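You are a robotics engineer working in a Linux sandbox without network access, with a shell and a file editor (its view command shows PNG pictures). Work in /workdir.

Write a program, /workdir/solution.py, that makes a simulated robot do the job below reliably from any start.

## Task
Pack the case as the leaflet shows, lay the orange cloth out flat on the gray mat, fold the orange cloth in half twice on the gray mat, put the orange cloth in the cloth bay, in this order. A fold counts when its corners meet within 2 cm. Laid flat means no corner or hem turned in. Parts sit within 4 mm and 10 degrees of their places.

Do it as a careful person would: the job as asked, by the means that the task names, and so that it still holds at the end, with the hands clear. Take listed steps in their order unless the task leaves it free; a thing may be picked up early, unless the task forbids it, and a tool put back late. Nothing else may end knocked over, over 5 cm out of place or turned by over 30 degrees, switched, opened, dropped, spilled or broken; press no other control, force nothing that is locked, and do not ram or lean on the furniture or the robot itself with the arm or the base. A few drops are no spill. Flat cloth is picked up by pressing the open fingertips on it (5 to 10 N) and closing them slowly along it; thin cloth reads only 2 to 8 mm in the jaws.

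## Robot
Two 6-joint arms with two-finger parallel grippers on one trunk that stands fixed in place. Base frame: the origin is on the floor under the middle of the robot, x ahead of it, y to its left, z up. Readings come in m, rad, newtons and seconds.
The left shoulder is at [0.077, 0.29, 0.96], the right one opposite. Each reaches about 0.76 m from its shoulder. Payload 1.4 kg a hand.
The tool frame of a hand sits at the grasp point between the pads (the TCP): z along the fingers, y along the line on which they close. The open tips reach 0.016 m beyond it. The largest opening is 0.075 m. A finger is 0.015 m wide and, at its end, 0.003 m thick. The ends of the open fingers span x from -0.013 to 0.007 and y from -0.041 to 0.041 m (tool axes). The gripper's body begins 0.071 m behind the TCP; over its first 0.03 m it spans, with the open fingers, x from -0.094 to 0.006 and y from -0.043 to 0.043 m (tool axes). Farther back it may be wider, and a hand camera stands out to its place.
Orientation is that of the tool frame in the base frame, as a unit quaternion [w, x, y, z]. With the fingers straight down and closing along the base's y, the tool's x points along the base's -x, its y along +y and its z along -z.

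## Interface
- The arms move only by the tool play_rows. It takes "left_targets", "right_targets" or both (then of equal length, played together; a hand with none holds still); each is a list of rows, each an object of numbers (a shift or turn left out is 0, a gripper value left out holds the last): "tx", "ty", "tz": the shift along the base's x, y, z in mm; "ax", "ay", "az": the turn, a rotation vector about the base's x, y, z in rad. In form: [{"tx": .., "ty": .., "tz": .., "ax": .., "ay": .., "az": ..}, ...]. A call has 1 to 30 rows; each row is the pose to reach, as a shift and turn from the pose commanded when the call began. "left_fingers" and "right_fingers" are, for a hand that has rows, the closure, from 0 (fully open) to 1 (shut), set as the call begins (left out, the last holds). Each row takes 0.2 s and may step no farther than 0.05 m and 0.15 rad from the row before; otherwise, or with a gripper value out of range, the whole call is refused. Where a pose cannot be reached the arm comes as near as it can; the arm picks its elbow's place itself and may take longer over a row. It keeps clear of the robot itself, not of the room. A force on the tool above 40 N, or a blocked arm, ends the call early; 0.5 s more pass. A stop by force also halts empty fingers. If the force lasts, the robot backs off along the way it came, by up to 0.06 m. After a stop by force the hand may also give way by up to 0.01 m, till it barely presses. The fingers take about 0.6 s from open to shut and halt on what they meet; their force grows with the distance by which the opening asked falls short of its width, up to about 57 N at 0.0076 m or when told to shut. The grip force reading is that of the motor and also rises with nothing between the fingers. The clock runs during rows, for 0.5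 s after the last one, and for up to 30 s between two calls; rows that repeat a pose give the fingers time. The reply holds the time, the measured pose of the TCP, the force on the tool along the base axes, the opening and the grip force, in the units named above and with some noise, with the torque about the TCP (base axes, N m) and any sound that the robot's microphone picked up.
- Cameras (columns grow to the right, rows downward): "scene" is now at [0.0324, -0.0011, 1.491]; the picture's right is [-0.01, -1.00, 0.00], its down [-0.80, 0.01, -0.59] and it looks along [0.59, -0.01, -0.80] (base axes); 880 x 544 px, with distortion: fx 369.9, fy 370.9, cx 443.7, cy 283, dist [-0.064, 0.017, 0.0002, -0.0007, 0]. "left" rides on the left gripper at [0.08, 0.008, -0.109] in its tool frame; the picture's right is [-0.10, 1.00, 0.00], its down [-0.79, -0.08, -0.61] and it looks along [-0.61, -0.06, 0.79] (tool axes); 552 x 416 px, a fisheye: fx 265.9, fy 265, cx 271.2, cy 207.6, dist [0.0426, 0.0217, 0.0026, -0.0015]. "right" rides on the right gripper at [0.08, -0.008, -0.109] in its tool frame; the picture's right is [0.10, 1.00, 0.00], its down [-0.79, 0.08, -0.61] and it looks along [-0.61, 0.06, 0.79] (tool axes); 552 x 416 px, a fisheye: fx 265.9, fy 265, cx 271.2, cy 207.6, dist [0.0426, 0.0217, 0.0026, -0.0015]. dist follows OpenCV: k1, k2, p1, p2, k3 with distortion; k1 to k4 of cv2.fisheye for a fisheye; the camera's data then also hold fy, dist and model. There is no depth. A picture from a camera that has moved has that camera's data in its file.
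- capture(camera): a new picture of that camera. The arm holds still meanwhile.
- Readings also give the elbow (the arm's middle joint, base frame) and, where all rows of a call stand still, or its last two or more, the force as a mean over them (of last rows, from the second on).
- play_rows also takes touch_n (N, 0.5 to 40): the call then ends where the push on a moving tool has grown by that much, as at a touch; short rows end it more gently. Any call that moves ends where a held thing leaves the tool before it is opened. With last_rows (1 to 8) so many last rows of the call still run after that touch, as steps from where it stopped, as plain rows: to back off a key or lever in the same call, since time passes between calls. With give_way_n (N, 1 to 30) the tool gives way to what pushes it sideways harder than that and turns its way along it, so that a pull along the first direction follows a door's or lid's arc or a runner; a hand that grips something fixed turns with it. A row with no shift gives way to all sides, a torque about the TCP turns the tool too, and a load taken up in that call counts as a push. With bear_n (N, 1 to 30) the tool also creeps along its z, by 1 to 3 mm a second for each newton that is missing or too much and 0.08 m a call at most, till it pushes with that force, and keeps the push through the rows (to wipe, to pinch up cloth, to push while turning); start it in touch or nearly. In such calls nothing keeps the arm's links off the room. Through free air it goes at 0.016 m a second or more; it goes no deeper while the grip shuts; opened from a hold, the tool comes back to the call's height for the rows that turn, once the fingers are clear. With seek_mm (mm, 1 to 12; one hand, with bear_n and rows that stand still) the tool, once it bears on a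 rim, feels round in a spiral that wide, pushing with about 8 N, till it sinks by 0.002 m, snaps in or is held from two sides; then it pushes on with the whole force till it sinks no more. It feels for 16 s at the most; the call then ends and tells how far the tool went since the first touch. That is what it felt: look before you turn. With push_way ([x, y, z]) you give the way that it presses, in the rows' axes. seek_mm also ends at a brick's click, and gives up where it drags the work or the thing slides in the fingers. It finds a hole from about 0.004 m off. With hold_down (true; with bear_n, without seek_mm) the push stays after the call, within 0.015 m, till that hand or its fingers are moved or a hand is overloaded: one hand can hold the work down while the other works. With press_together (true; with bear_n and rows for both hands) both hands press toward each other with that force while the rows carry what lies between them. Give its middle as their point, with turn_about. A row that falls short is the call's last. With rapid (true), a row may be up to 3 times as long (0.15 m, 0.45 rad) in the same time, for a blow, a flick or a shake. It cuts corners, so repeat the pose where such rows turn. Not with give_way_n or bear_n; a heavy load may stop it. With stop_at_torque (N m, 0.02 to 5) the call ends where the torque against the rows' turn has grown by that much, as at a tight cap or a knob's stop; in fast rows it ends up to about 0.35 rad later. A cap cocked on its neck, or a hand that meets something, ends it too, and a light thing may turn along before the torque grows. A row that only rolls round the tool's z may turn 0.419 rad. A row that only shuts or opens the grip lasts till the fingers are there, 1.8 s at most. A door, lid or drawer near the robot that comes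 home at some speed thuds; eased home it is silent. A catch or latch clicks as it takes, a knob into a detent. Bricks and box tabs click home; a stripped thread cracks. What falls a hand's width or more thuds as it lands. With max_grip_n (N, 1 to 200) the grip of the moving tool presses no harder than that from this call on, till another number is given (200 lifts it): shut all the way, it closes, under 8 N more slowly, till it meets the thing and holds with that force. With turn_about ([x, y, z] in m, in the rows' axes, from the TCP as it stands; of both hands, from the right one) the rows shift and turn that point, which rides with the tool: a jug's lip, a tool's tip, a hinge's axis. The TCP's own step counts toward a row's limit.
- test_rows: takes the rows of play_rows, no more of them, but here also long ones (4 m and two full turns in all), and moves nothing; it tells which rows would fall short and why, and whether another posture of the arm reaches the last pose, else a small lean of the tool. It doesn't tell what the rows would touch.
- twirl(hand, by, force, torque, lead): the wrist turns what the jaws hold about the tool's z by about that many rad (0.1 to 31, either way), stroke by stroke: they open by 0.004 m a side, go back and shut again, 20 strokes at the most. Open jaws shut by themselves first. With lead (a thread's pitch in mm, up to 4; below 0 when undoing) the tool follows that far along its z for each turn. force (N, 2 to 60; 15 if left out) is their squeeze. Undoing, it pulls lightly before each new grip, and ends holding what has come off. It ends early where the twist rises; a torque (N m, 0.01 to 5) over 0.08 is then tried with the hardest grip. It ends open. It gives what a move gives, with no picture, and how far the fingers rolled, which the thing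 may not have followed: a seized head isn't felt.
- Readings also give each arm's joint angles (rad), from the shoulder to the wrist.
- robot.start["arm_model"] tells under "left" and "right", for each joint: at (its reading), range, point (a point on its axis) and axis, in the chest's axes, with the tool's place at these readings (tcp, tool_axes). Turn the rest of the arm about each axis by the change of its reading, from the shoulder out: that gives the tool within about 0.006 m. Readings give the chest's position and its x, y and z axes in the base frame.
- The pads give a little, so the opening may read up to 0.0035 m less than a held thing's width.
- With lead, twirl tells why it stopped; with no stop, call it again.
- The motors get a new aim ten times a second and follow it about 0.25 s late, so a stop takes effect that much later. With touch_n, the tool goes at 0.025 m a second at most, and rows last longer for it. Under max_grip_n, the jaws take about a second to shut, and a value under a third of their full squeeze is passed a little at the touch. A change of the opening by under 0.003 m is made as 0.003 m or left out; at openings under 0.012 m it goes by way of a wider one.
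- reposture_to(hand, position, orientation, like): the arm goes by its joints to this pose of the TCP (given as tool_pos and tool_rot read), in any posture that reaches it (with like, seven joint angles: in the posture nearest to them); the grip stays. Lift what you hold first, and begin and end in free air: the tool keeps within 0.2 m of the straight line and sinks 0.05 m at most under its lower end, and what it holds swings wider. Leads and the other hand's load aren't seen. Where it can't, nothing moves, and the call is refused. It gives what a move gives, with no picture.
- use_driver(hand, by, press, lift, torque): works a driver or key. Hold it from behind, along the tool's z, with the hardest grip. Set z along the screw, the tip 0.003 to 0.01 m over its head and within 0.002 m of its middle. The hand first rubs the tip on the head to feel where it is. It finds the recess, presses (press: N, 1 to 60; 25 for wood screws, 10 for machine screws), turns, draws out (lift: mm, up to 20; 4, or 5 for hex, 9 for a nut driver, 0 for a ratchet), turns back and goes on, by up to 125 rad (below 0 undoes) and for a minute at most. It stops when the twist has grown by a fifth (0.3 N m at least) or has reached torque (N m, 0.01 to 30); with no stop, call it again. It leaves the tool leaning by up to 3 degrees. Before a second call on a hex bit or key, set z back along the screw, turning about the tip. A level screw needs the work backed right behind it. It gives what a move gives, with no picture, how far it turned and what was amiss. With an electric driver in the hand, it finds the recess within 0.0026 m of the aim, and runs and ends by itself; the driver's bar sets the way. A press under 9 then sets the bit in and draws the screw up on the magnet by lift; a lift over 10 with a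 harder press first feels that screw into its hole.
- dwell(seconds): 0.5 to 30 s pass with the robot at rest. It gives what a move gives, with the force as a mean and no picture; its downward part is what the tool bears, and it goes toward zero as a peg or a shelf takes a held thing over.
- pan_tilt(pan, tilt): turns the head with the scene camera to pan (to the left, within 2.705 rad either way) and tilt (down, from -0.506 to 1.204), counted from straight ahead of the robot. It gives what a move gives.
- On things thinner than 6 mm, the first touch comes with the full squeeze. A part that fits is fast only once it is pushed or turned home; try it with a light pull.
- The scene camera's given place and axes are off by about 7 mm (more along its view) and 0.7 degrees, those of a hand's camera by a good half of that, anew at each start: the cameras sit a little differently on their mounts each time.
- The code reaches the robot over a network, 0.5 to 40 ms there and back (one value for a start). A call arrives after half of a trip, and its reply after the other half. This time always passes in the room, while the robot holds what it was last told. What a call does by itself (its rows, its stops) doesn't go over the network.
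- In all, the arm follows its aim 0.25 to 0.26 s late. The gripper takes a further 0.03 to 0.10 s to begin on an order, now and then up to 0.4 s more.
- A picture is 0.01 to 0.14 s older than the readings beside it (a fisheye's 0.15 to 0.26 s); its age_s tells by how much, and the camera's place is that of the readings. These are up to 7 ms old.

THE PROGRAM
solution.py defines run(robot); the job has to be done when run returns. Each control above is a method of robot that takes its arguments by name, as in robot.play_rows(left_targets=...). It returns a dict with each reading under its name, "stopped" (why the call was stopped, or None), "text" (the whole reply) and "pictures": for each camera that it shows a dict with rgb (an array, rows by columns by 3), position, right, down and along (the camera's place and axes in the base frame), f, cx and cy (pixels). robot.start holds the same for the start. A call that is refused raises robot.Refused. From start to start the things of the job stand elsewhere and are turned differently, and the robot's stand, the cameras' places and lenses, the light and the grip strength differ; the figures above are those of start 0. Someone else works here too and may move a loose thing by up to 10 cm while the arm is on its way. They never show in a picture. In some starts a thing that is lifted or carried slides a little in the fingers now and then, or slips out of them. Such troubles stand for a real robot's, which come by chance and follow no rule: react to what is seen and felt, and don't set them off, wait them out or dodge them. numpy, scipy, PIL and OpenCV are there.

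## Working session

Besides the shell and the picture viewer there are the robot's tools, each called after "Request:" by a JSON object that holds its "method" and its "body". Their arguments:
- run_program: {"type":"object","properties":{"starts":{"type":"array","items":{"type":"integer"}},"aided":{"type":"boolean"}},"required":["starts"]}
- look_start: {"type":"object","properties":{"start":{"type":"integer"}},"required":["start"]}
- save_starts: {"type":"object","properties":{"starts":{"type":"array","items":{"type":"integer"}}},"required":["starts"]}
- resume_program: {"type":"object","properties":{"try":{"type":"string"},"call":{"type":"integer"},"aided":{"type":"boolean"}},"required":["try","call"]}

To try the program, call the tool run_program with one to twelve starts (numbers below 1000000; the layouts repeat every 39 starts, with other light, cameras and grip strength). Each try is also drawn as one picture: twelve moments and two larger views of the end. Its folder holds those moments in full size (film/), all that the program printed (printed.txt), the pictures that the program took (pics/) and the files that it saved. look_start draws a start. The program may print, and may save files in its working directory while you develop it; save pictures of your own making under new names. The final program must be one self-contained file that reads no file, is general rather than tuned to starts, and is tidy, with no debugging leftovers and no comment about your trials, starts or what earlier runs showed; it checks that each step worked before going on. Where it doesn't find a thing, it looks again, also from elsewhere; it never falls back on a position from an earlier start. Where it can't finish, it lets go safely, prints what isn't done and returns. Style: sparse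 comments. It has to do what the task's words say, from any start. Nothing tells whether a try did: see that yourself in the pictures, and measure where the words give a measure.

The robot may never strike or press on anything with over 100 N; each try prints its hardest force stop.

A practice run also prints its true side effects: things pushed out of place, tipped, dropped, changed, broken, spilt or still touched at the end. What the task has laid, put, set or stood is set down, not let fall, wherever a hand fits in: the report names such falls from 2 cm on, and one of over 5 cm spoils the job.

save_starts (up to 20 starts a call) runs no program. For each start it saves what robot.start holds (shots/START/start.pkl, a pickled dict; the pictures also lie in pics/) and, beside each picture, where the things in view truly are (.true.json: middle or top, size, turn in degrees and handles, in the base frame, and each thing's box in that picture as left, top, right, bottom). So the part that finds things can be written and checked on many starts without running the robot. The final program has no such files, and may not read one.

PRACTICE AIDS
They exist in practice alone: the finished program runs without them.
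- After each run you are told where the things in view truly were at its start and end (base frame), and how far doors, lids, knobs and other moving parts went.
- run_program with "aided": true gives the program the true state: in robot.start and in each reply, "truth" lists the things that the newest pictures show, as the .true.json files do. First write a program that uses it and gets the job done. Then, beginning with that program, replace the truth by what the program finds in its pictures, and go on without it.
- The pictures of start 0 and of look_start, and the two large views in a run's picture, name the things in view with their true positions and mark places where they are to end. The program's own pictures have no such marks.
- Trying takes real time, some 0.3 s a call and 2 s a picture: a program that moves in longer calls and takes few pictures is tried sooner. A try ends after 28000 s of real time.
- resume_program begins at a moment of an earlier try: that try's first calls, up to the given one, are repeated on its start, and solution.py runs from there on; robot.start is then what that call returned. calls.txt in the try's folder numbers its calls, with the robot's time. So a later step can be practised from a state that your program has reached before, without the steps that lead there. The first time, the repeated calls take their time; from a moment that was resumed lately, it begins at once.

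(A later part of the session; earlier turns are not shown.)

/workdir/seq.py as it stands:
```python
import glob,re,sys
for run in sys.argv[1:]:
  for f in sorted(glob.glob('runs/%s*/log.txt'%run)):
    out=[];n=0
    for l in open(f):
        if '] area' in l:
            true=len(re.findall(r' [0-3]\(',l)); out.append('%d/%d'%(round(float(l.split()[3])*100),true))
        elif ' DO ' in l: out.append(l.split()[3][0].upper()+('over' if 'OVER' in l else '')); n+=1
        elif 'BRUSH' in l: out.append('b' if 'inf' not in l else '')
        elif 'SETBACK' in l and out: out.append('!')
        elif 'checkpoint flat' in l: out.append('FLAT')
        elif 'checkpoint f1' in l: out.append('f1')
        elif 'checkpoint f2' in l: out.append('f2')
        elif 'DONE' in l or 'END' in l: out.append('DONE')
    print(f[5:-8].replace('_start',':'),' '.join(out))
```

Request:
{"method": "run_program", "body": {"starts": [0,1,4,7,8,11,14,19,25,32,65,72], "aided": true}}

```text
start 0: the program ran to its end; ended at 448 s after 248 calls; force stops 0; side effects: none; picture: runs/056_start0/film.png
truly, at the start (base frame, m): splicing block middle [0.3, -0.381, 0.764], turned 5.0 degrees; leader roll middle [0.418, -0.372, 0.757], turned 75.0 degrees; leader roll middle [0.411, -0.461, 0.753], turned 178.0 degrees; splicing roll middle [0.31, -0.53, 0.748], turned -111.0 degrees; head brush middle [0.58, -0.435, 0.784], turned 35.0 degrees; oil bottle middle [0.572, -0.343, 0.786], turned -160.0 degrees; head cleaner bottle middle [0.491, -0.483, 0.778], turned -9.0 degrees; swab tube middle [0.572, -0.527, 0.779], turned 74.0 degrees; orange cloth middle [0.459, 0.244, 0.753], its own corners [[0.447, 0.353, 0.746], [0.47, 0.293, 0.741], [0.539, 0.15, 0.746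], [0.383, 0.254, 0.741]], 29% lying open; gray mat top [0.445, 0.14, 0.74], turned -90.0 degrees; cloth bay top [0.508, -0.182, 0.753], turned -90.0 degrees; case board middle [0.445, -0.26, 0.744], turned -90.0 degrees; tape care case middle [0.445, -0.182, 0.774], turned -90.0 degrees
truly, at the end (base frame, m): splicing block middle [0.3, -0.381, 0.764], turned 5.0 degrees; leader roll middle [0.418, -0.372, 0.757], turned 75.0 degrees; leader roll middle [0.411, -0.461, 0.753], turned 178.0 degrees; splicing roll middle [0.31, -0.53, 0.748], turned -111.0 degrees; head brush middle [0.58, -0.435, 0.784], turned 35.0 degrees; oil bottle middle [0.572, -0.343, 0.786], turned -160.0 degrees; head cleaner bottle middle [0.491, -0.483, 0.778], turned -9.0 degrees; swab tube middle [0.572, -0.527, 0.779], turned 74.0 degrees; orange cloth middle [0.34, 0.105, 0.745], its own corners [[0.373, 0.099, 0.742], [0.282, 0.251, 0.756], [0.501, 0.127, 0.75], [0.331, -0.065, 0.741]], 66% lying open; gray mat top [0.445, 0.14, 0.74], turned -90.0 degrees; cloth bay top [0.508, -0.182, 0.753], turned -90.0 degrees; tape care case middle [0.445, -0.182, 0.774], turned -90.0 degrees; case board middle [0.445, -0.26, 0.744], turned -90.0 degrees; case leaflet middle [0.751, -0.054, 0.873], turned -88.0 degrees
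The fold is not true; starting over.

start 1: the program ran to its end; ended at 418 s after 234 calls; force stops 1, the hardest at 40 N; side effects: none; picture: runs/056_start1/film.png
truly, at the start (base frame, m): splicing block middle [0.281, -0.46, 0.764], turned 0.0 degrees; leader roll middle [0.391, -0.452, 0.757], turned -102.0 degrees; leader roll middle [0.277, -0.382, 0.757], turned -90.0 degrees; splicing roll middle [0.264, -0.542, 0.748], turned 60.0 degrees; head brush middle [0.487, -0.444, 0.784], turned 154.0 degrees; oil bottle middle [0.412, -0.58, 0.777], turned 1.0 degrees; head cleaner bottle middle [0.544, -0.425, 0.787], turned 130.0 degrees; swab tube middle [0.45, -0.544, 0.755], turned 178.0 degrees; orange cloth middle [0.388, 0.194, 0.758], its own corners [[0.372, 0.286, 0.741], [0.399, 0.211, 0.741], [0.457, 0.119, 0.741], [0.3, 0.17, 0.741]], 27% lying open; gray mat top [0.395, 0.09, 0.74], turned -90.0 degrees; cloth bay top [0.458, -0.232, 0.753], turned -90.0 degrees; case board middle [0.395, -0.31, 0.744], turned -90.0 degrees; tape care case middle [0.395, -0.232, 0.774], turned -90.0 degrees
truly, at the end (base frame, m): splicing block middle [0.281, -0.46, 0.764], turned 0.0 degrees; leader roll middle [0.391, -0.452, 0.757], turned -102.0 degrees; leader roll middle [0.277, -0.382, 0.757], turned -90.0 degrees; splicing roll middle [0.264, -0.542, 0.748], turned 60.0 degrees; head brush middle [0.487, -0.444, 0.784], turned 154.0 degrees; oil bottle middle [0.412, -0.58, 0.777], turned 1.0 degrees; head cleaner bottle middle [0.544, -0.425, 0.787], turned 130.0 degrees; swab tube middle [0.45, -0.544, 0.755], turned 178.0 degrees; orange cloth middle [0.465, -0.225, 0.757], its own corners [[0.403, -0.161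, 0.754], [0.414, -0.169, 0.764], [0.398, -0.158, 0.761], [0.397, -0.158, 0.757]], 26% lying open; gray mat top [0.395, 0.09, 0.74], turned -90.0 degrees; cloth bay top [0.458, -0.232, 0.753], turned -90.0 degrees; case board middle [0.395, -0.31, 0.744], turned -90.0 degrees

start 4: the program ran to its end; ended at 476 s after 267 calls; force stops 0; side effects: none; picture: runs/056_start4/film.png
truly, at the start (base frame, m): splicing block middle [0.289, -0.515, 0.761], turned -138.0 degrees; leader roll middle [0.519, -0.376, 0.757], turned -172.0 degrees; leader roll middle [0.383, -0.537, 0.748], turned 70.0 degrees; splicing roll middle [0.512, -0.541, 0.748], turned -126.0 degrees; head brush middle [0.44, -0.449, 0.784], turned -168.0 degrees; oil bottle middle [0.449, -0.583, 0.777], turned -101.0 degrees; head cleaner bottle middle [0.427, -0.373, 0.787], turned -105.0 degrees; swab tube middle [0.365, -0.408, 0.788], turned 50.0 degrees; orange cloth middle [0.349, 0.141, 0.754], its own corners [[0.34, 0.259, 0.741], [0.364, 0.176, 0.741], [0.417, 0.072, 0.741], [0.421, 0.143, 0.741]], 25% lying open; gray mat top [0.395, 0.09, 0.74], turned -90.0 degrees; cloth bay top [0.458, -0.232, 0.753], turned -90.0 degrees; case board middle [0.395, -0.31, 0.744], turned -90.0 degrees; tape care case middle [0.395, -0.232, 0.774], turned -90.0 degrees
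truly, at the end (base frame, m): splicing block middle [0.289, -0.515, 0.761], turned -138.0 degrees; leader roll middle [0.519, -0.376, 0.757], turned -172.0 degrees; leader roll middle [0.383, -0.537, 0.748], turned 70.0 degrees; splicing roll middle [0.512, -0.541, 0.748], turned -126.0 degrees; head brush middle [0.44, -0.449, 0.784], turned -168.0 degrees; oil bottle middle [0.449, -0.583, 0.777], turned -101.0 degrees; head cleaner bottle middle [0.427, -0.373, 0.787], turned -105.0 degrees; swab tube middle [0.365, -0.408, 0.788], turned 50.0 degrees; orange cloth middle [0.529, 0.082, 0.752], its own corners [[0.586, 0.146, 0.752], [0.569, 0.152, 0.744], [0.447, -0.009, 0.741], [0.552, -0.044, 0.743]], 25% lying open; gray mat top [0.395, 0.09, 0.74], turned -90.0 degrees; cloth bay top [0.458, -0.232, 0.753], turned -90.0 degrees; tape care case middle [0.395, -0.232, 0.774], turned -90.0 degrees; case board middle [0.395, -0.31, 0.744], turned -90.0 degrees; case leaflet middle [0.729, 0.008, 0.873], turned -73.0 degrees
The fold is not true; starting over.

start 7: the program ran to its end; ended at 321 s after 174 calls; force stops 0; side effects: none; picture: runs/056_start7/film.png
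truly, at the start (base frame, m): splicing block middle [0.474, -0.631, 0.755], turned 26.0 degrees; leader roll middle [0.389, -0.611, 0.748], turned 139.0 degrees; leader roll middle [0.383, -0.499, 0.757], turned -84.0 degrees; splicing roll middle [0.292, -0.558, 0.753], turned -172.0 degrees; head brush middle [0.461, -0.47, 0.784], turned 12.0 degrees; oil bottle middle [0.252, -0.619, 0.777], turned -132.0 degrees; head cleaner bottle middle [0.519, -0.488, 0.787], turned -111.0 degrees; swab tube middle [0.355, -0.419, 0.788], turned 50.0 degrees; orange cloth middle [0.414, 0.115, 0.757], its own corners [[0.416, 0.23, 0.741], [0.421, 0.134, 0.741], [0.478, 0.009, 0.741], [0.332, 0.11, 0.741]], 27% lying open; gray mat top [0.395, 0.04, 0.74], turned -90.0 degrees; cloth bay top [0.458, -0.282, 0.753], turned -90.0 degrees; case board middle [0.395, -0.36, 0.744], turned -90.0 degrees; tape care case middle [0.395, -0.282, 0.774], turned -90.0 degrees
truly, at the end (base frame, m): splicing block middle [0.474, -0.631, 0.755], turned 26.0 degrees; leader roll middle [0.389, -0.611, 0.748], turned 139.0 degrees; leader roll middle [0.383, -0.499, 0.757], turned -84.0 degrees; splicing roll middle [0.292, -0.558, 0.753], turned -172.0 degrees; head brush middle [0.461, -0.47, 0.784], turned 12.0 degrees; oil bottle middle [0.252, -0.619, 0.777], turned -132.0 degrees; head cleaner bottle middle [0.519, -0.488, 0.787], turned -111.0 degrees; swab tube middle [0.355, -0.419, 0.788], turned 50.0 degrees; orange cloth middle [0.464, -0.274, 0.757], its own corners [[0.401, -0.208, 0.754], [0.423, -0.205, 0.759], [0.408, -0.196, 0.757], [0.399, -0.208, 0.756]], 26% lying open; gray mat top [0.395, 0.04, 0.74], turned -90.0 degrees; cloth bay top [0.458, -0.282,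 0.753], turned -90.0 degrees; case board middle [0.395, -0.36, 0.744], turned -90.0 degrees; tape care case middle [0.395, -0.282, 0.774], turned -90.0 degrees

start 8: the program ran to its end; ended at 464 s after 247 calls; force stops 0; side effects: none; picture: runs/056_start8/film.png
truly, at the start (base frame, m): splicing block middle [0.353, -0.403, 0.763], turned -85.0 degrees; leader roll middle [0.307, -0.282, 0.757], turned -90.0 degrees; leader roll middle [0.209, -0.29, 0.757], turned -173.0 degrees; splicing roll middle [0.416, -0.377, 0.757], turned -11.0 degrees; head brush middle [0.304, -0.408, 0.775], turned 63.0 degrees; oil bottle middle [0.299, -0.477, 0.777], turned -165.0 degrees; head cleaner bottle middle [0.487, -0.463, 0.778], turned 113.0 degrees; swab tube middle [0.404, -0.467, 0.779], turned -71.0 degrees; orange cloth middle [0.301, 0.241, 0.758], its own corners [[0.289, 0.354, 0.742], [0.305, 0.265, 0.741], [0.369, 0.173, 0.741], [0.227, 0.194, 0.741]], 23% lying open; gray mat top [0.345, 0.19, 0.74], turned -90.0 degrees; cloth bay top [0.408, -0.132, 0.753], turned -90.0 degrees; case board middle [0.345, -0.21, 0.744], turned -90.0 degrees; tape care case middle [0.345, -0.132, 0.774], turned -90.0 degrees; case leaflet middle [0.667, -0.024, 0.873], turned -80.0 degrees; blue t-shirt middle [0.635, -0.396, 0.775], its own corners (two of the hem, then the upper outer ends) [[0.63, -0.477, 0.742], [0.612, -0.401, 0.741], [0.733, -0.38, 0.741], [0.562, -0.457, 0.743]], the middle of its top edge [0.688, -0.304, 0.742], 17% lying open
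truly, at the end (base frame, m): splicing block middle [0.353, -0.403, 0.763], turned -85.0 degrees; leader roll middle [0.307, -0.282, 0.757], turned -90.0 degrees; leader roll middle [0.209, -0.29, 0.757], turned -173.0 degrees; splicing roll middle [0.416, -0.377, 0.757], turned -11.0 degrees; head brush middle [0.304, -0.408, 0.775], turned 63.0 degrees; oil bottle middle [0.299, -0.477, 0.777], turned -165.0 degrees; head cleaner bottle middle [0.487, -0.463, 0.778], turned 113.0 degrees; swab tube middle [0.404, -0.467, 0.779], turned -71.0 degrees; orange cloth middle [0.253, 0.132, 0.756], its own corners [[0.225, 0.257, 0.743], [0.225, 0.126, 0.74], [0.249, 0.16, 0.741], [0.282, 0.133, 0.741]], 14% lying open; gray mat top [0.345, 0.19, 0.74], turned -90.0 degrees; cloth bay top [0.408, -0.132, 0.753], turned -90.0 degrees; tape care case middle [0.345, -0.132, 0.774], turned -90.0 degrees; case board middle [0.345, -0.21, 0.744], turned -90.0 degrees; case leaflet middle [0.667, -0.024, 0.873], turned -80.0 degrees
The fold is not true; starting over.

start 11: the program ran to its end; ended at 282 s after 157 calls; force stops 0; side effects: none; picture: runs/056_start11/film.png
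truly, at the start (base frame, m): splicing block middle [0.434, -0.67, 0.755], turned 62.0 degrees; leader roll middle [0.207, -0.484, 0.757], turned 75.0 degrees; leader roll middle [0.252, -0.6, 0.756], turned 1.0 degrees; splicing roll middle [0.301, -0.478, 0.757], turned 39.0 degrees; head brush middle [0.297, -0.68, 0.775], turned 38.0 degrees; oil bottle middle [0.369, -0.494, 0.786], turned 21.0 degrees; head cleaner bottle middle [0.481, -0.498, 0.787], turned -90.0 degrees; swab tube middle [0.492, -0.585, 0.788], turned 2.0 degrees; orange cloth middle [0.332, 0.11, 0.757], its own corners [[0.339, 0.215, 0.741], [0.339, 0.137, 0.74], [0.395, -0.011, 0.741], [0.249, 0.132, 0.741]], 31% lying open; gray mat top [0.345, -0.01, 0.74], turned -90.0 degrees; cloth bay top [0.408, -0.332, 0.753], turned -90.0 degrees; case board middle [0.345, -0.41, 0.744], turned -90.0 degrees; tape care case middle [0.345, -0.332, 0.774], turned -90.0 degrees; case leaflet middle [0.664, -0.058, 0.873], turned -84.0 degrees
truly, at the end (base frame, m): splicing block middle [0.434, -0.67, 0.755], turned 62.0 degrees; leader roll middle [0.207, -0.484, 0.757], turned 75.0 degrees; leader roll middle [0.252, -0.6, 0.756], turned 1.0 degrees; splicing roll middle [0.301, -0.478, 0.757], turned 39.0 degrees; head brush middle [0.297, -0.68, 0.775], turned 38.0 degrees; oil bottle middle [0.369, -0.494, 0.786], turned 21.0 degrees; head cleaner bottle middle [0.481, -0.498, 0.787], turned -90.0 degrees; swab tube middle [0.492, -0.585, 0.788], turned 2.0 degrees; orange cloth middle [0.413, -0.337, 0.757], its own corners [[0.35, -0.275, 0.754], [0.364, -0.278, 0.769], [0.344, -0.272, 0.76], [0.351, -0.273, 0.757]], 26% lying open; gray mat top [0.345, -0.01, 0.74], turned -90.0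 degrees; cloth bay top [0.408, -0.332, 0.753], turned -90.0 degrees; case board middle [0.345, -0.41, 0.744], turned -90.0 degrees; tape care case middle [0.345, -0.332, 0.774], turned -90.0 degrees
Trying again: the cloth was not pinched

start 14: the program ran to its end; ended at 472 s after 261 calls; force stops 0; side effects: none; picture: runs/056_start14/film.png
truly, at the start (base frame, m): splicing block middle [0.511, -0.567, 0.755], turned -23.0 degrees; leader roll middle [0.322, -0.386, 0.757], turned -176.0 degrees; leader roll middle [0.249, -0.382, 0.757], turned -94.0 degrees; splicing roll middle [0.512, -0.372, 0.757], turned 104.0 degrees; head brush middle [0.424, -0.572, 0.775], turned -146.0 degrees; oil bottle middle [0.441, -0.395, 0.786], turned 39.0 degrees; head cleaner bottle middle [0.339, -0.573, 0.778], turned -35.0 degrees; swab tube middle [0.379, -0.535, 0.755], turned 23.0 degrees; orange cloth middle [0.332, 0.104, 0.757], its own corners [[0.341, 0.222, 0.743], [0.343, 0.125, 0.741], [0.399, 0.035, 0.741], [0.235, 0.097, 0.74]], 28% lying open; gray mat top [0.395, 0.09, 0.74], turned -90.0 degrees; cloth bay top [0.458, -0.232, 0.753], turned -90.0 degrees; case board middle [0.395, -0.31, 0.744], turned -90.0 degrees; tape care case middle [0.395, -0.232, 0.774], turned -90.0 degrees
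truly, at the end (base frame, m): splicing block middle [0.511, -0.567, 0.755], turned -23.0 degrees; leader roll middle [0.322, -0.386, 0.757], turned -176.0 degrees; leader roll middle [0.249, -0.382, 0.757], turned -94.0 degrees; splicing roll middle [0.512, -0.372, 0.757], turned 104.0 degrees; head brush middle [0.424, -0.572, 0.775], turned -146.0 degrees; oil bottle middle [0.441, -0.395, 0.786], turned 39.0 degrees; head cleaner bottle middle [0.339, -0.573, 0.778], turned -35.0 degrees; swab tube middle [0.379, -0.535, 0.755], turned 23.0 degrees; orange cloth middle [0.483, 0.054, 0.749], its own corners [[0.549, -0.042, 0.751], [0.374, 0.073, 0.752], [0.552, 0.208, 0.741], [0.477, -0.01, 0.742]], 41% lying open; gray mat top [0.395, 0.09, 0.74], turned -90.0 degrees; cloth bay top [0.458, -0.232, 0.753], turned -90.0 degrees; tape care case middle [0.395, -0.232, 0.774], turned -90.0 degrees; case board middle [0.395, -0.31, 0.744], turned -90.0 degrees; case leaflet middle [0.684, -0.158, 0.873], turned -88.0 degrees
The fold is not true; starting over.

start 19: the program ran to its end; ended at 407 s after 225 calls; force stops 1, the hardest at 40 N; side effects: none; picture: runs/056_start19/film.png
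truly, at the start (base frame, m): splicing block middle [0.546, -0.522, 0.755], turned 172.0 degrees; leader roll middle [0.312, -0.448, 0.756], turned 87.0 degrees; leader roll middle [0.297, -0.342, 0.757], turned -153.0 degrees; splicing roll middle [0.529, -0.344, 0.757], turned -16.0 degrees; head brush middle [0.518, -0.414, 0.784], turned 116.0 degrees; oil bottle middle [0.413, -0.331, 0.786], turned -119.0 degrees; head cleaner bottle middle [0.595, -0.348, 0.787], turned 126.0 degrees; swab tube middle [0.435, -0.509, 0.779], turned -155.0 degrees; orange cloth middle [0.396, 0.195, 0.754], its own corners [[0.374, 0.287, 0.741], [0.415, 0.22, 0.741], [0.476, 0.126, 0.741], [0.303, 0.143, 0.741]], 29% lying open; gray mat top [0.445, 0.14, 0.74], turned -90.0 degrees; cloth bay top [0.508, -0.182, 0.753], turned -90.0 degrees; case board middle [0.445, -0.26, 0.744], turned -90.0 degrees; tape care case middle [0.445, -0.182, 0.774], turned -90.0 degrees
truly, at the end (base frame, m): splicing block middle [0.546, -0.522, 0.755], turned 172.0 degrees; leader roll middle [0.312, -0.448, 0.756], turned 87.0 degrees; leader roll middle [0.297, -0.342, 0.757], turned -153.0 degrees; splicing roll middle [0.529, -0.344, 0.757], turned -16.0 degrees; head brush middle [0.518, -0.414, 0.784], turned 116.0 degrees; oil bottle middle [0.413, -0.331, 0.786], turned -119.0 degrees; head cleaner bottle middle [0.595, -0.348, 0.787], turned 126.0 degrees; swab tube middle [0.435, -0.509, 0.779], turned -155.0 degrees; orange cloth middle [0.517, -0.176, 0.757], its own corners [[0.454, -0.111, 0.757], [0.483, -0.107, 0.761], [0.463, -0.098, 0.761], [0.453, -0.11, 0.758]], 26% lying open; gray mat top [0.445, 0.14, 0.74], turned -90.0 degrees; cloth bay top [0.508, -0.182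, 0.753], turned -90.0 degrees
Trying again: the arm fell short
Trying again: the cloth was not pinched

start 25: the program ran to its end; ended at 471 s after 270 calls; force stops 0; side effects: none; picture: runs/056_start25/film.png
truly, at the start (base frame, m): splicing block middle [0.272, -0.514, 0.761], turned -84.0 degrees; leader roll middle [0.357, -0.382, 0.757], turned -90.0 degrees; leader roll middle [0.277, -0.382, 0.757], turned -90.0 degrees; splicing roll middle [0.529, -0.564, 0.748], turned 121.0 degrees; head brush middle [0.449, -0.543, 0.775], turned -135.0 degrees; oil bottle middle [0.253, -0.44, 0.786], turned -144.0 degrees; head cleaner bottle middle [0.441, -0.448, 0.787], turned 106.0 degrees; swab tube middle [0.535, -0.444, 0.788], turned -155.0 degrees; orange cloth middle [0.438, 0.186, 0.755], its own corners [[0.419, 0.274, 0.741], [0.448, 0.202, 0.741], [0.51, 0.105, 0.741], [0.345, 0.15, 0.741]], 27% lying open; gray mat top [0.395, 0.09, 0.74], turned -90.0 degrees; cloth bay top [0.458, -0.232, 0.753], turned -90.0 degrees; tape care case middle [0.395, -0.232, 0.774], turned -90.0 degrees; case board middle [0.395, -0.31, 0.744], turned -90.0 degrees; case leaflet middle [0.709, -0.094, 0.873], turned -101.0 degrees
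truly, at the end (base frame, m): splicing block middle [0.272, -0.514, 0.761], turned -84.0 degrees; leader roll middle [0.357, -0.382, 0.757], turned -90.0 degrees; leader roll middle [0.277, -0.382, 0.757], turned -90.0 degrees; splicing roll middle [0.529, -0.564, 0.748], turned 121.0 degrees; head brush middle [0.449, -0.543, 0.775], turned -135.0 degrees; oil bottle middle [0.253, -0.44, 0.786], turned -144.0 degrees; head cleaner bottle middle [0.441, -0.448, 0.787], turned 106.0 degrees; swab tube middle [0.535, -0.444, 0.788], turned -155.0 degrees; orange cloth middle [0.458, -0.235, 0.758], its own corners [[0.396, -0.166, 0.754], [0.4, -0.197, 0.765], [0.391, -0.174, 0.759], [0.386, -0.169, 0.756]], 26% lying open; gray mat top [0.395, 0.09, 0.74], turned -90.0 degrees; cloth bay top [0.458, -0.232, 0.753], turned -90.0 degrees
Trying again: the cloth was not pinched
Trying again: the cloth was not pinched
Trying again: the cloth was not pinched

start 32: the program ran to its end; ended at 366 s after 197 calls; force stops 0; side effects: none; picture: runs/056_start32/film.png
truly, at the start (base frame, m): splicing block middle [0.494, -0.504, 0.764], turned 176.0 degrees; leader roll middle [0.37, -0.475, 0.757], turned 43.0 degrees; leader roll middle [0.19, -0.491, 0.757], turned 1.0 degrees; splicing roll middle [0.448, -0.565, 0.748], turned 6.0 degrees; head brush middle [0.271, -0.521, 0.784], turned -119.0 degrees; oil bottle middle [0.382, -0.541, 0.786], turned 77.0 degrees; head cleaner bottle middle [0.438, -0.629, 0.778], turned -44.0 degrees; swab tube middle [0.216, -0.6, 0.755], turned -180.0 degrees; orange cloth middle [0.386, 0.095, 0.754], its own corners [[0.378, 0.21, 0.743], [0.392, 0.123, 0.741], [0.432, 0.015, 0.742], [0.478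, 0.106, 0.742]], 30% lying open; gray mat top [0.345, 0.04, 0.74], turned -90.0 degrees; cloth bay top [0.408, -0.282, 0.753], turned -90.0 degrees; case board middle [0.345, -0.36, 0.744], turned -90.0 degrees; tape care case middle [0.345, -0.282, 0.774], turned -90.0 degrees
truly, at the end (base frame, m): splicing block middle [0.494, -0.504, 0.764], turned 176.0 degrees; leader roll middle [0.37, -0.475, 0.757], turned 43.0 degrees; leader roll middle [0.19, -0.491, 0.757], turned 1.0 degrees; splicing roll middle [0.448, -0.565, 0.748], turned 6.0 degrees; head brush middle [0.271, -0.521, 0.784], turned -119.0 degrees; oil bottle middle [0.382, -0.541, 0.786], turned 77.0 degrees; head cleaner bottle middle [0.438, -0.629, 0.778], turned -44.0 degrees; swab tube middle [0.216, -0.6, 0.755], turned -180.0 degrees; orange cloth middle [0.412, -0.269, 0.757], its own corners [[0.343, -0.205, 0.754], [0.341, -0.204, 0.758], [0.358, -0.204, 0.765], [0.363, -0.205, 0.754]], 26% lying open; gray mat top [0.345, 0.04, 0.74], turned -90.0 degrees; cloth bay top [0.408, -0.282, 0.753], turned -90.0 degrees; case board middle [0.345, -0.36, 0.744], turned -90.0 degrees; tape care case middle [0.345, -0.282, 0.774], turned -90.0 degrees

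start 65: the program ran to its end; ended at 160 s after 90 calls; force stops 0; side effects: none; picture: runs/056_start65/film.png
truly, at the start (base frame, m): splicing block middle [0.332, -0.42, 0.764], turned 86.0 degrees; leader roll middle [0.374, -0.331, 0.757], turned -29.0 degrees; leader roll middle [0.226, -0.343, 0.757], turned -93.0 degrees; splicing roll middle [0.38, -0.512, 0.748], turned 46.0 degrees; head brush middle [0.298, -0.501, 0.775], turned 148.0 degrees; oil bottle middle [0.279, -0.411, 0.786], turned 115.0 degrees; head cleaner bottle middle [0.413, -0.407, 0.787], turned -105.0 degrees; swab tube middle [0.463, -0.516, 0.779], turned -63.0 degrees; orange cloth middle [0.34, 0.251, 0.754], its own corners [[0.338, 0.357, 0.741], [0.358, 0.292, 0.741], [0.414, 0.142, 0.741], [0.261, 0.253, 0.741]], 30% lying open; gray mat top [0.345, 0.14, 0.74], turned -90.0 degrees; cloth bay top [0.408, -0.182, 0.753], turned -90.0 degrees; tape care case middle [0.345, -0.182, 0.774], turned -90.0 degrees; case board middle [0.345, -0.26, 0.744], turned -90.0 degrees; case leaflet middle [0.682, -0.031, 0.873], turned -92.0 degrees; blue t-shirt middle [0.635, -0.446, 0.775], its own corners (two of the hem, then the upper outer ends) [[0.63, -0.527, 0.742], [0.612, -0.451, 0.741], [0.733, -0.43, 0.741], [0.562, -0.507, 0.743]], the middle of its top edge [0.688, -0.354, 0.742], 17% lying open
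truly, at the end (base frame, m): splicing block middle [0.225, -0.24, 0.768], turned -90.0 degrees; leader roll middle [0.226, -0.115, 0.779], turned -21.0 degrees; leader roll middle [0.226, -0.343, 0.757], turned -93.0 degrees; splicing roll middle [0.226, -0.175, 0.779], turned 120.0 degrees; oil bottle middle [0.279, -0.411, 0.786], turned 115.0 degrees; head cleaner bottle middle [0.413, -0.407, 0.787], turned -105.0 degrees; swab tube middle [0.463, -0.516, 0.779], turned -63.0 degrees; orange cloth middle [0.34, 0.251, 0.754], its own corners [[0.338, 0.357, 0.741], [0.358, 0.292, 0.741], [0.414, 0.142, 0.741], [0.261, 0.253, 0.741]], 30% lying open; gray mat top [0.345, 0.14, 0.74], turned -90.0 degrees; cloth bay top [0.408, -0.182, 0.753], turned -90.0 degrees; tape care case middle [0.345, -0.182, 0.774], turned -90.0 degrees; case board middle [0.345, -0.26, 0.744], turned -90.0 degrees

start 72: the program ran to its end; ended at 424 s after 268 calls; force stops 2, the hardest at 42 N; side effects: none; picture: runs/056_start72/film.png
truly, at the start (base frame, m): splicing block middle [0.289, -0.465, 0.751], turned -8.0 degrees; leader roll middle [0.307, -0.332, 0.757], turned -90.0 degrees; leader roll middle [0.227, -0.332, 0.757], turned -90.0 degrees; splicing roll middle [0.277, -0.525, 0.748], turned 130.0 degrees; head brush middle [0.337, -0.501, 0.775], turned -47.0 degrees; oil bottle middle [0.334, -0.406, 0.786], turned 78.0 degrees; head cleaner bottle middle [0.459, -0.37, 0.787], turned 124.0 degrees; swab tube middle [0.478, -0.501, 0.779], turned -132.0 degrees; orange cloth middle [0.319, 0.226, 0.754], its own corners [[0.321, 0.34, 0.741], [0.332, 0.266, 0.741], [0.402, 0.136, 0.741], [0.24, 0.218, 0.741]], 30% lying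 open; gray mat top [0.345, 0.14, 0.74], turned -90.0 degrees; cloth bay top [0.408, -0.182, 0.753], turned -90.0 degrees; case board middle [0.345, -0.26, 0.744], turned -90.0 degrees; tape care case middle [0.345, -0.182, 0.774], turned -90.0 degrees; case leaflet middle [0.664, 0.015, 0.873], turned -89.0 degrees; blue t-shirt middle [0.635, -0.446, 0.775], its own corners (two of the hem, then the upper outer ends) [[0.63, -0.527, 0.742], [0.612, -0.451, 0.741], [0.733, -0.43, 0.741], [0.562, -0.507, 0.743]], the middle of its top edge [0.688, -0.354, 0.742], 17% lying open
truly, at the end (base frame, m): splicing block middle [0.225, -0.24, 0.768], turned -90.0 degrees; leader roll middle [0.226, -0.115, 0.779], turned -87.0 degrees; leader roll middle [0.227, -0.332, 0.757], turned -90.0 degrees; splicing roll middle [0.227, -0.174, 0.779], turned -128.0 degrees; oil bottle middle [0.377, -0.386, 0.761], turned 134.0 degrees; head cleaner bottle middle [0.459, -0.37, 0.787], turned 124.0 degrees; swab tube middle [0.478, -0.501, 0.779], turned -132.0 degrees; orange cloth middle [0.319, 0.226, 0.754], its own corners [[0.321, 0.34, 0.741], [0.332, 0.266, 0.741], [0.402, 0.136, 0.741], [0.24, 0.218, 0.741]], 30% lying open; gray mat top [0.345, 0.14, 0.74], turned -90.0 degrees; cloth bay top [0.409, -0.182, 0.753], turned -90.0 degrees; tape care case middle [0.345, -0.182, 0.774], turned -90.0 degrees; case board middle [0.345, -0.26, 0.744], turned -90.0 degrees
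Trying again: stopped in row 4 (right hand): the force on the tool passed its limit at 42 N (the readings are from after the stop); the commanded pose is now the measured one
Trying again: a part was moved
Trying again: a part was moved
```

```bash
cd /workdir && python3 rel.py 056; python3 seq.py 056; sed -i 's/05[0-9]/056/g' /tmp/mis.py; cat /tmp/acc.py | head -40; cat /tmp/mis.py
```

```text
056_start0  {2.4@57} | top 5,1,0 10,-116,102 43,-126,100 [166] | arr 4,1,1 -3,-31,41 33,-42,25 [58] | arr 5,2,1 0,-27,41 36,-40,25 [59] | - 4,2,1 -8,8,1 11,0,26 [32] L135 137 125 134 | - 1,1,1 -12,6,2 1,6,7 [13] L130 132 127 132 BAD
056_start1  {4.1@16} | top 0,1,1 -7,-113,99 9,-131,102 [166] | arr 0,5,1 -9,-20,35 8,-45,32 [59] | arr -1,5,1 -7,-7,36 10,-31,31 [48] | - -6,4,4 -9,5,6 4,-1,11 [15] L137 131 136 129 | - -6,3,4 -9,4,6 5,0,11 [15] L136 131 136 131 | shu -7,4,4 -9,4,5 7,-2,11 [18] | arr -6,2,4 -5,2,7 12,-7,10 [21] | bay -6,3,3 -5,3,7 11,-8,10 [21]
056_start11  {7.8@26} L126 269 131 259 {2.4@57} | top 3,0,1 33,-150,104 47,-134,109 [185] | arr 3,0,2 16,-42,53 45,-44,38 [73] | - 2,0,2 -7,3,1 12,-4,20 [27] L136 129 129 131 | - 2,1,2 -8,3,1 11,-1,19 [26] L135 128 131 133 | shu 0,2,2 -10,3,4 12,2,14 [24] | arr 1,1,3 -6,3,6 16,-4,14 [24] | bay 1,2,3 -6,3,6 14,-3,15 [22]
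056_start14  {2.2@58} | top -6,0,0 0,-81,102 5,-111,90 [143] | arr -9,0,2 -4,-2,16 3,-32,32 [45] | arr -9,0,2 -2,11,17 6,-18,34 [39] | - -12,-1,1 -6,10,7 -1,2,13 [16] L142 111 132 129 | - -12,-1,1 -8,10,4 2,6,9 [17] L138 111 138 131 BAD
056_start19  {8.7@49} L125 269 127 261 {2.8@10} | top 3,1,1 2,-98,108 36,-118,107 [163] | arr 1,3,1 0,-2,37 33,-36,35 [60] | - -1,2,1 -3,18,4 19,19,15 [30] L139 131 135 139 | - -1,1,1 -3,20,0 18,21,12 [30] L138 131 133 139 | shu -2,1,1 -5,19,2 16,19,8 [26] | arr 0,2,2 9,13,5 30,4,4 [30] | bay -1,1,1 9,13,4 29,4,4 [30]
056_start25  {3.1@17} | top -4,1,1 1,-84,107 18,-110,112 [158] | arr -4,2,1 -5,-2,38 21,-31,45 [60] | - -8,2,2 -8,10,5 5,4,10 [15] L148 127 132 129 | - -9,1,2 -9,10,5 5,3,10 [16] L146 126 133 129 | shu -8,2,2 -7,9,5 6,-2,6 [17] | - -9,2,2 -7,9,5 6,-4,8 [18] L139 126 133 127 | shu -8,2,2 -6,9,5 8,-5,6 [19] | - -9,1,2 -5,8,5 9,-7,9 [20] L139 127 134 126 | shu -9,1,2 -6,8,5 9,-6,5 [20] | - -9,0,2 -4,7,6 10,-10,8 [22] L140 129 135 127 | shu -9,0,2 -6,6,6 10,-14,5 [25] | arr -9,-3,3 -3,-12,7 10,-35,8 [37] | bay -10,-3,2 -5,-8,5 4,-31,11 [33]
056_start32  {2.4@57} | top -19,-3,0 -17,-133,110 2,-137,109 [175] | arr -19,-1,0 -20,-40,45 5,-56,39 [71] | arr -19,0,0 -17,-33,46 8,-51,40 [70] | arr -19,0,0 -17,-29,45 8,-47,39 [66] | - -21,0,0 -24,-3,4 -6,-3,10 [24] L133 133 133 128 | - -22,0,0 -24,2,3 -7,0,8 [24] L137 137 137 132 | shu -21,-3,0 -23,-2,5 -7,-1,10 [23] | arr -21,0,0 -23,1,4 -6,1,11 [23] | bay -20,0,0 -22,1,4 -5,1,11 [22]
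056_start4  {3.9@12} | top -6,5,0 7,-127,103 16,-126,107 [170] | arr -6,6,0 8,-41,29 21,-43,33 [64] | - -9,5,1 -1,26,2 12,26,3 [29] L137 142 129 137 | - -10,6,1 -1,27,1 11,26,4 [29] L136 142 128 140 BAD
056_start7  {2.2@57} | top 2,-1,1 5,-109,115 24,-105,116 [158] | arr 1,1,1 0,-5,43 24,-15,43 [51] | - -2,0,2 0,13,3 18,8,7 [22] L140 129 137 135 | - -2,0,2 0,16,1 20,14,7 [26] L135 131 138 136 | shu -2,0,2 -1,15,2 18,13,4 [23] | arr -2,1,2 7,13,3 22,3,5 [24] | bay -2,0,2 7,12,3 22,3,5 [24]
056_start8  {3.2@8} | top -1,3,1 36,-54,110 49,-130,105 [176] | arr -1,5,1 48,20,8 48,-46,32 [77] | - -3,6,2 33,29,-1 15,24,16 [43] L143 143 132 105 | - -8,5,5 35,27,-1 13,25,1 [48] L142 143 135 103 BAD
056:0 28/2 D 32/2 L 91/4 94/4 96/4 97/4 FLAT 49/2 f1 26/1 26/1 F 35/2 L 42/2 L 41/1 L
056:1 27/3 D 33/3 L 81/4 L 85/4    b 86/4 b 86/4 b 89/4 95/4 96/4 97/4 FLAT 47/2 f1 26/1 26/1 f2 DONE
056:11 31/3 L 94/4 97/4 FLAT 48/2 f1 ! 47/2 f1 25/1 25/1 f2 DONE
056:14 28/3 D 31/2 L 94/4 L 90/4 b 90/4   b 91/4 96/4 97/4 FLAT 50/2 f1 25/1 25/1 F 33/1 L 30/1 L
056:19 28/2 D 31/3 L 45/2 D 40/3 L 91/4 96/4 97/4 ! 97/4 FLAT 49/2 f1 ! 49/2 f1 26/1 27/1 f2 DONE
056:25 28/3 D 31/3 L 80/4 L 91/4  b 90/4 b 90/4 95/4 96/4 FLAT 48/2 f1 26/1 26/1 f2 ! 26/1 f2 ! 26/1 f2 ! 26/1 f2 DONE
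056:32 29/1 L 76/3 L 89/4    b 93/4 96/4 97/4 98/4 FLAT 48/2 f1 26/1 26/1 f2 DONE
056:4 24/2 L 48/3 L 84/4 94/4 96/4 FLAT 49/2 f1 28/1 28/1 F 32/3 L 33/2 L 30/2 F 21/3 L
056:65 DONE
056:7 28/3 D 33/2 L 92/4 96/4 96/4 97/4 FLAT 50/2 f1 26/1 26/1 f2 DONE
056:72 DONE
056:8 23/3 D 28/3 L 57/3 D 37/2 L 55/3 L 86/4 96/4 97/4 FLAT 49/2 f1 27/2 27/2 F 24/2 L
import glob,re,sys
r1=[];r2=[]
for f in sorted(glob.glob('runs/04[5-9]_start*/log.txt')+glob.glob('runs/05*_start*/log.txt')):
    L=open(f).read().split('\n'); state=0
    for i,l in enumerate(L):
        if 'checkpoint flat' in l: state=1
        elif 'checkpoint f1' in l: state=2
        elif 'checkpoint f2' in l or 'SETBACK' in l: state=0
        elif '] area' in l and state:
            m=L[i-1].split('MEET')[1].strip() if 'MEET' in L[i-1] else '-'
            sides=re.search(r'\[([\d ]+)\]\s*$',l)
            mx=float(m.strip('[]').split()[-1]) if m!='-' else 99
            (r1 if state==1 else r2).append((mx,f[5:-8],l.split()[3],sides and sides[1],'BAD' if 'BADF' in L[i+1] else '', m if state==1 else ''))
            state=0
for rs in (r1,r2):
    for r in sorted(rs): print(*r)
    print()
import glob,re,ast,numpy as np
rows=[]
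for f in sorted(glob.glob('runs/04[9]_start*/log.txt')+glob.glob('runs/05*_start*/log.txt')):
    L=open(f).read().split('\n'); cur=[]
    for i,l in enumerate(L):
        if 'checkpoint flat' in l: cur=[]; on=True
        if '   misses' in l:
            m=ast.literal_eval(l.split('misses ')[1]); n=l.split()[0][1:]
            prev=[x for x in L[i-2:i] if 'TRUE' in x][-1]
            c=np.array(ast.literal_eval(prev.split('corners ')[1])); low=c[np.argsort(c[:,2])[:2]]; low=low[np.argsort(-low[:,1])]
            cur.append((n,'late' in prev,m,low))
        elif '] area' in l and cur:
            me=L[i-1].split('MEET')[1].strip() if 'MEET' in L[i-1] else '[99]'
            mx=float(me.strip('[]').split()[-1])
            rows.append((mx,f[5:-8],' | '.join('%s%s L%s R%s T%s'%('late ' if late else '',n,tuple(int(v) for v in m['left']) if 'left' in m else '-',tuple(int(v) for v in m['right']) if 'right' in m else '-',(low[0]-low[1]).tolist()[:2]+low[:,2].tolist()) for n,late,m,low in cur).replace(', ',',')))
            cur=[]
for r in sorted(rows): print(*r)
```

```bash
cd /workdir && cat src/l_fold.py
```

```text
STEPS, BLUR = 60, 0.007
DOUBLING = np.array([(-0.02, 0, 0.22), (0.04, 0, 0.188), (0.1, 0, 0.158), (0.144, 0, 0.125), (0.137, 0, 0.099),
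                     (0.107, 0, 0.079), (0.066, 0, 0.052), (0.017, 0, 0.02), (0.013, 0, 0.004), (0.013, 0, 0.002)])
LEADING = (0, 0, 0, 0, 0, 0.2, 0.45, 0.45, 0.45, 0)
DRAWING = np.array([(-0.024, 0.195, 0.005), (-0.016, 0.16, 0.045), (-0.008, 0.12, 0.055), (0.007, 0.04, 0.045),
                    (0.017, -0.02, 0.018), (0.022, -0.048, 0.005)])
PAIR_BITE, STACK_BITE, LEEWAY, TRAIL, LOWER_HALF = 0.036, 0.025, 0.007, 0.7, 0.125
# How thick two and four layers are taken to be, at the first try to grip them and at the next ones.
PAIR, STACK = (0.0009, 0.0016, 0.0003), (0.005, 0.0045, 0.0032, 0.002)
# The shortest and the longest that the right, far, left and near sides of a true fold are.
HALVED = np.array([(0.11, 0.246, 0.11, 0.246), (0.141, 0.283, 0.141, 0.276)])
QUARTERED = np.array([(0.121, 0.112, 0.108, 0.1215), (0.15, 0.146, 0.146, 0.143)])


def is_folded(outline, bounds, share, leeway):
    """Whether the outline has such sides; layers whose corners miss each other by 2 cm make one of them 1 cm longer."""
    quad = outline.quad()
    return bool(quad and np.abs(np.clip(sides_of(quad), *bounds) - sides_of(quad)).max() <= leeway
                and abs(outline.area / SIDE ** 2 / share - 1) < 0.11 + 8 * leeway and outline.on_mat(0.012))


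class Folder:
    """Folds the flat cloth twice and puts it in its bay. A quad's corners count from the near right one."""

    def __init__(self, hands):
        self.hands, self.rig, self.room = hands, hands.rig, hands.room
        self.bay = apply(hands.site.poses["case"], vec(*BAY, BAY_Z))
        self.pair = self.stack = None

    def halving(self, quad):
        """Both hands lift the cloth by its near hem, trail its far half on the mat and come back over that.

        The fingertips lead as they land, so that the hem does not roll under."""
        grips = {self.rig.left: Grip(quad[3], True), self.rig.right: Grip(quad[0], False)}
        x, y, _ = self.hands.mat
        middle = vec(max(0.305, x - 0.135), np.clip(0.07, y - 0.05, y + 0.045), TABLE_Z)
        routes, turns = {}, {}
        for arm, grip in grips.items():
            hem = middle + (0, arm.side * (SIDE / 2 - FROM_SIDE - 0.003), 0.002)
            routes[arm] = [*curve(grip.point, hem - (0.04, 0, 0), 0.245, RISING), *(hem + DOUBLING)]
            shares = np.minimum(np.arange(len(routes[arm])) / 4, 1)
            turns[arm] = shares * wrap(-arm.side * np.pi / 2 - heading_of(grip.along))
        dips = np.outer(np.r_[np.zeros(len(RISING)), LEADING], (1, 0, 0))
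        return Handling(self.room, routes, {arm: heading_of(grip.into) for arm, grip in grips.items()}, turns,
                        slides={arm: vec(-0.02, 0, 0) for arm in grips}, slack=0.2, dips=dips)

    def misses(self, fold, reach):
        """How far each hand's landing is from its place over the corner under it, and whether that hem lies flat."""
        outline, misses, ends = Outline(self.rig.scene(), self.hands.site), {}, []
        true_cloth(self.rig, 'trailed' if reach > 0.04 else 'late')  # DEV
        for arm, route in fold.routes.items():
            expected = route[-1] + (-DOUBLING[-1, 0], arm.side * FROM_SIDE, 0)
            seen = [corner for corner in outline.corners if corner.flaw < 2
                    and corner.inward @ vec(1, -arm.side, 0) > 1.2 and norm(corner.point - expected) < reach]
            if seen:
                ends.append(min(seen, key=lambda corner: norm(corner.point - expected)))
                misses[arm] = (ends[-1].point - expected) * (1, 1, 0)
        log('   misses', {a.name: (m[:2] * 1000).round().tolist() for a, m in misses.items()})  # DEV
        left, right = (misses.get(arm, sum(misses.values(), np.zeros(3))) for arm in fold.arms)
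        excess = vec(0, max(left[1] - right[1] - 0.003, 0) / 2, 0)
        flat = len(ends) == 2 and outline.strays(*ends) + 0.25 * abs(left[0] - right[0]) < 0.013
        return dict(zip(fold.arms, (left - excess, right + excess))), flat

    def halve(self, fold):
        """The trailing corners slide back as the cloth doubles over, so they are looked at before that and after it."""
        hands, turn = self.hands, fold.count - 6
        self.pair, self.stack = itertools.cycle(PAIR), itertools.cycle(STACK)
        hands.pinch(fold)
        hands.carry(fold, 1, 5, 0.03)
        peek(hands, 'hanging')  # DEV
        for again in (True, True, False):
            hands.carry(fold, 6, turn, 0.03)
            misses, sound = self.misses(fold, 0.06)
            if sound or not again:
                break
            self.rig.play(self.rig.lines(fold.poses(range(turn, 4, -1), 0.015 * UP), rest=2))
        fold.shift(misses)
        hands.carry(fold, turn + 1, turn + 2, 0.015)
        fold.shift({arm: np.clip(miss, -0.016, 0.016) for arm, miss in self.misses(fold, 0.03)[0].items()})
        log('   rolls', [fold.angles[a][-5:].round(2).tolist() for a in fold.arms])  # DEV
        if PICS: hands.carry(fold, turn + 3, turn + 4, 0.015); peek(hands, 'landing'); turn += 2  # DEV
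        hands.carry(fold, turn + 3, step=0.015)
        peek(hands, 'arrived')  # DEV
        hands.open_out(fold, -1, {arm: vec(-1, 0, 0) for arm in fold.arms})
        hands.withdraw(fold)

    @staticmethod
    def across(quad, right, left):
        """Points of the right and the left side, this far from their near corners."""
        near_right, far_right, far_left, near_left = (corner.point for corner in quad)
        return near_right + right * unit(far_right - near_right), near_left + left * unit(far_left - near_left)

    def quartering(self, quad):
        """The left hand takes both layers of the right side over to the left one, with its fingertips trailing."""
        arm, (start, end) = self.rig.left, self.across(quad, 0.061, 0.061)
        into = unit(end - start)
        route = curve(start + PAIR_BITE * into, end - (PAIR_BITE - 0.008) * into + 0.008 * UP, 0.095, TURNING)
        dips = np.outer((0, 0, 0.2, 0.5, 0.8, 1, 1, 1), TRAIL * into)
        fold = Handling(self.room, {arm: route}, {arm: heading_of(into)}, slides={arm: 0.05 * into + 0.004 * UP},
                        opening=PAIR_BITE + LEEWAY, slack=0.15, dips=dips)
        fold.into, fold.corner = into, quad[3].point
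        return fold

    def extent(self, fold):
        """Where the cloth begins and ends along its near side, counted from the corner that stays."""
        rim = Outline(self.rig.scene(), self.hands.site).rim - fold.corner
        strip = rim[np.abs(rim @ np.cross(fold.into, UP) - 0.019) < 0.011] @ fold.into
        ends = [np.median(end) if len(end) else 0.0 for end in (strip[strip < -0.06], strip[strip > -0.03])]
        log('   extent', np.round(ends, 4) * 1000)  # DEV
        return ends

    def quarter(self, fold):
        """Turns the side over, then draws it on till the crease has rolled to the middle."""
        hands = self.hands
        hands.plough(fold, next(self.pair), 2.0, thickest=0.0058)
        hands.carry(fold, 1, 4, 0.02)
        crease, hem = self.extent(fold)
        if hem - crease > 0.19:
            self.rig.play(self.rig.lines(fold.poses([3, 2, 1, 0]), 0.02))
            hands.open_out(fold, 0, {self.rig.left: -fold.into})
            hands.withdraw(fold, 0)
            raise Setback("the lower layer stayed behind")
        true_cloth(self.rig, 'top')  # DEV
        fold.shift({self.rig.left: 0.012 * UP})
        hands.carry(fold, 5, step=0.02)
        for _ in range(3):
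            surplus = hem - self.extent(fold)[0] - LOWER_HALF
            true_cloth(self.rig, 'arrived')  # DEV
            if not 0.001 < surplus < 0.03:
                break
            fold.shift({self.rig.left: min(1.8 * surplus, 0.016) * fold.into})
            hands.carry(fold, fold.count - 1, step=0.01)
        fold.shift({self.rig.left: -0.012 * UP})
        hands.carry(fold, fold.count - 1, step=0.01)
        hands.sweep(fold)
        hands.withdraw(fold)

    def iron(self, quad):
        """The left hand strokes the stack's open corner flat while the right one pins the crease; or it just presses."""
        hands, (left, right) = self.hands, self.hands.arms
        crease, side = self.across(quad, 0.021, 0.021)
        way = unit(side - crease)
        stroke = Handling(self.room, {left: [side - 0.058 * way]}, {left: heading_of(way)}, slides={left: 0.058 * way},
                          opening=0.0, dips=[0.5 * way])
        if stroke.feasible:
            stroke.assist(self.room, right, crease + 0.016 * way)
        log('iron', stroke.cost, len(stroke.helpers))  # DEV
        if stroke.helpers:
            hands.press(stroke, 2.5)
            hands.slide(stroke, 0, stroke.slides | {right: 0.0}, 2.5)
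            peek(hands, 'ironed')  # DEV
        else:
            stroke = Handling(self.room, {left: [side - 0.02 * way]}, {left: heading_of(way)}, opening=0.02, slack=1.2)
            hands.press(stroke, PINCH_N)
        hands.withdraw(stroke)

    def stowing(self, quad):
        """The right hand takes the stack by its last crease and draws it over the case's wall, so that it never hangs."""
        arm, crease = self.rig.right, self.across(quad, 0.085, 0.085)[0]
        into = unit(quad[3].point + quad[2].point - quad[1].point - quad[0].point)
        grip = crease + STACK_BITE * into
        route = [grip, grip + 0.014 * UP, *apply(self.hands.site.poses["case"], DRAWING + (*BAY, BAY_Z))]
        turns = np.clip(np.arange(len(route)) - 1, 0, 1) * wrap(np.pi / 2 - heading_of(into))
        stow = Handling(self.room, {arm: route}, {arm: heading_of(into)}, {arm: turns},
                        opening=STACK_BITE + LEEWAY, slack=0.2)
        stow.into, stow.corner = into, quad[3].point + 0.036 * quad[3].inward
        return stow

    def stow(self, stow):
        hands = self.hands
        hands.plough(stow, next(self.stack), 6.0, stow.corner)
        hands.carry(stow, 1, 3, 0.02)
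        hands.carry(stow, 4, step=0.02)
        peek(hands, 'arrived')  # DEV
        hands.open_out(stow, -1, {self.rig.right: vec(0, -1, 0)})
        hands.withdraw(stow)

    def stowed(self, leeway):
        """Whether the folded cloth lies inside its bay; its upper layers seem to reach farther from the camera."""
        self.rig.park([self.rig.right])
        self.rig.face(self.bay)
        outline = Outline(self.rig.scene(), self.hands.site, BAY_Z + 0.004)
        true_cloth(self.rig, 'bay')  # DEV
        if outline.area < 0.2 * SIDE ** 2:
            return False
        own = apply(inverse(self.hands.site.poses["case"]), outline.rim)[:, :2] - BAY
        log('in bay', outline.area / SIDE ** 2, own.min(0), own.max(0), sides_of(q) if (q := outline.quad()) else '')  # DEV
        quad = outline.quad()
        if FORCE_REDO and FORCE_REDO.pop(): return False  # DEV
        inside = np.all((own > -BAY_HALF - 0.004) & (own < BAY_HALF + (0.012, 0.004)))
        return bool(inside and quad and sides_of(quad)[3] < 0.143 + leeway)


class ClothJob:
    """Takes the cloth from a heap to its bay; each step is chosen by how the cloth is seen to lie."""

    def __init__(self, rig, bodies):
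        self.hands = Hands(rig, bodies)
        self.spreader, self.folder = Spreader(self.hands), Folder(self.hands)
        self.folds, self.ironed, self.restarts, self.doubtful = 0, False, 0, False

    def folded(self, outline, bounds, share):
        """Each new start sets more creases, which blur the outline and make it less likely that another does better."""
        fair = is_folded(outline, bounds, share, min(self.restarts, 1) * BLUR)
        rough = not fair and self.restarts > 1 and is_folded(outline, bounds, share, 3 * BLUR)
        self.doubtful |= rough
        return fair or rough

    def step(self):
        """Tells whether the cloth is stowed."""
        outline, folder, folds = self.hands.survey(), self.folder, self.folds
        quad = outline.quad()
        if folds == 2 and quad and not self.ironed and outline.area < 0.3 * SIDE ** 2:
            self.ironed = True
            folder.iron(quad)
            return False
        if folds == 2 and self.folded(outline, QUARTERED, 0.25) and (stow := folder.stowing(quad)).feasible:
            checkpoint('f2', self.hands.rig)  # DEV
            inspect(self.hands, quad)  # DEV
            folder.stow(stow)
            return folder.stowed(self.restarts * BLUR)
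        if folds and self.folded(outline, HALVED, 0.49) and (fold := folder.quartering(quad)).feasible:
            checkpoint('f1', self.hands.rig)  # DEV
            self.folds, self.ironed = 2, False
            folder.quarter(fold)
            return False
        self.folds, self.doubtful = 0, False
        if folds and outline.area < 0.7 * SIDE ** 2:
            log('BADFOLD', folds)  # DEV
            print("The fold is not true; starting over.")
            self.restarts += 1
            self.spreader.areas, self.spreader.tucks = [], 0
            self.spreader.begin([corner.point for corner in quad[1:3]] if quad else (), 4.0)
            if outline.area < 0.4 * SIDE ** 2:
                self.spreader.fetch(outline, quad[3:] if quad else [])
                return False
        wear = np.clip((self.spreader.lays + 3 * self.restarts - 3) / 4, 0, 1)
        ready = is_flat(outline, wear) and (fold := folder.halving(quad)).feasible
        if self.spreader.touch_up(outline, not ready):
            return False
        if ready:
            checkpoint('flat', self.hands.rig)  # DEV
            self.folds = 1
            folder.halve(fold)
        else:
            self.spreader.rearrange(outline)
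        return False

    def do(self):
        hands, setbacks = self.hands, 0
        hands.stand_by(hands.arms)
        for _ in range(STEPS):
            _now[0] - T0[0] > LIMIT and DEVSTOP()  # DEV
            try:
                if self.step():
                    return
                setbacks = 0
            except (Setback, Unfinished) as setback:
                log('SETBACK', setback)  # DEV
                print("Trying again:", setback)
                hands.clear()
                if (setbacks := setbacks + 1) > 7:
                    break
        raise Unfinished("the cloth is not folded and stowed")
```

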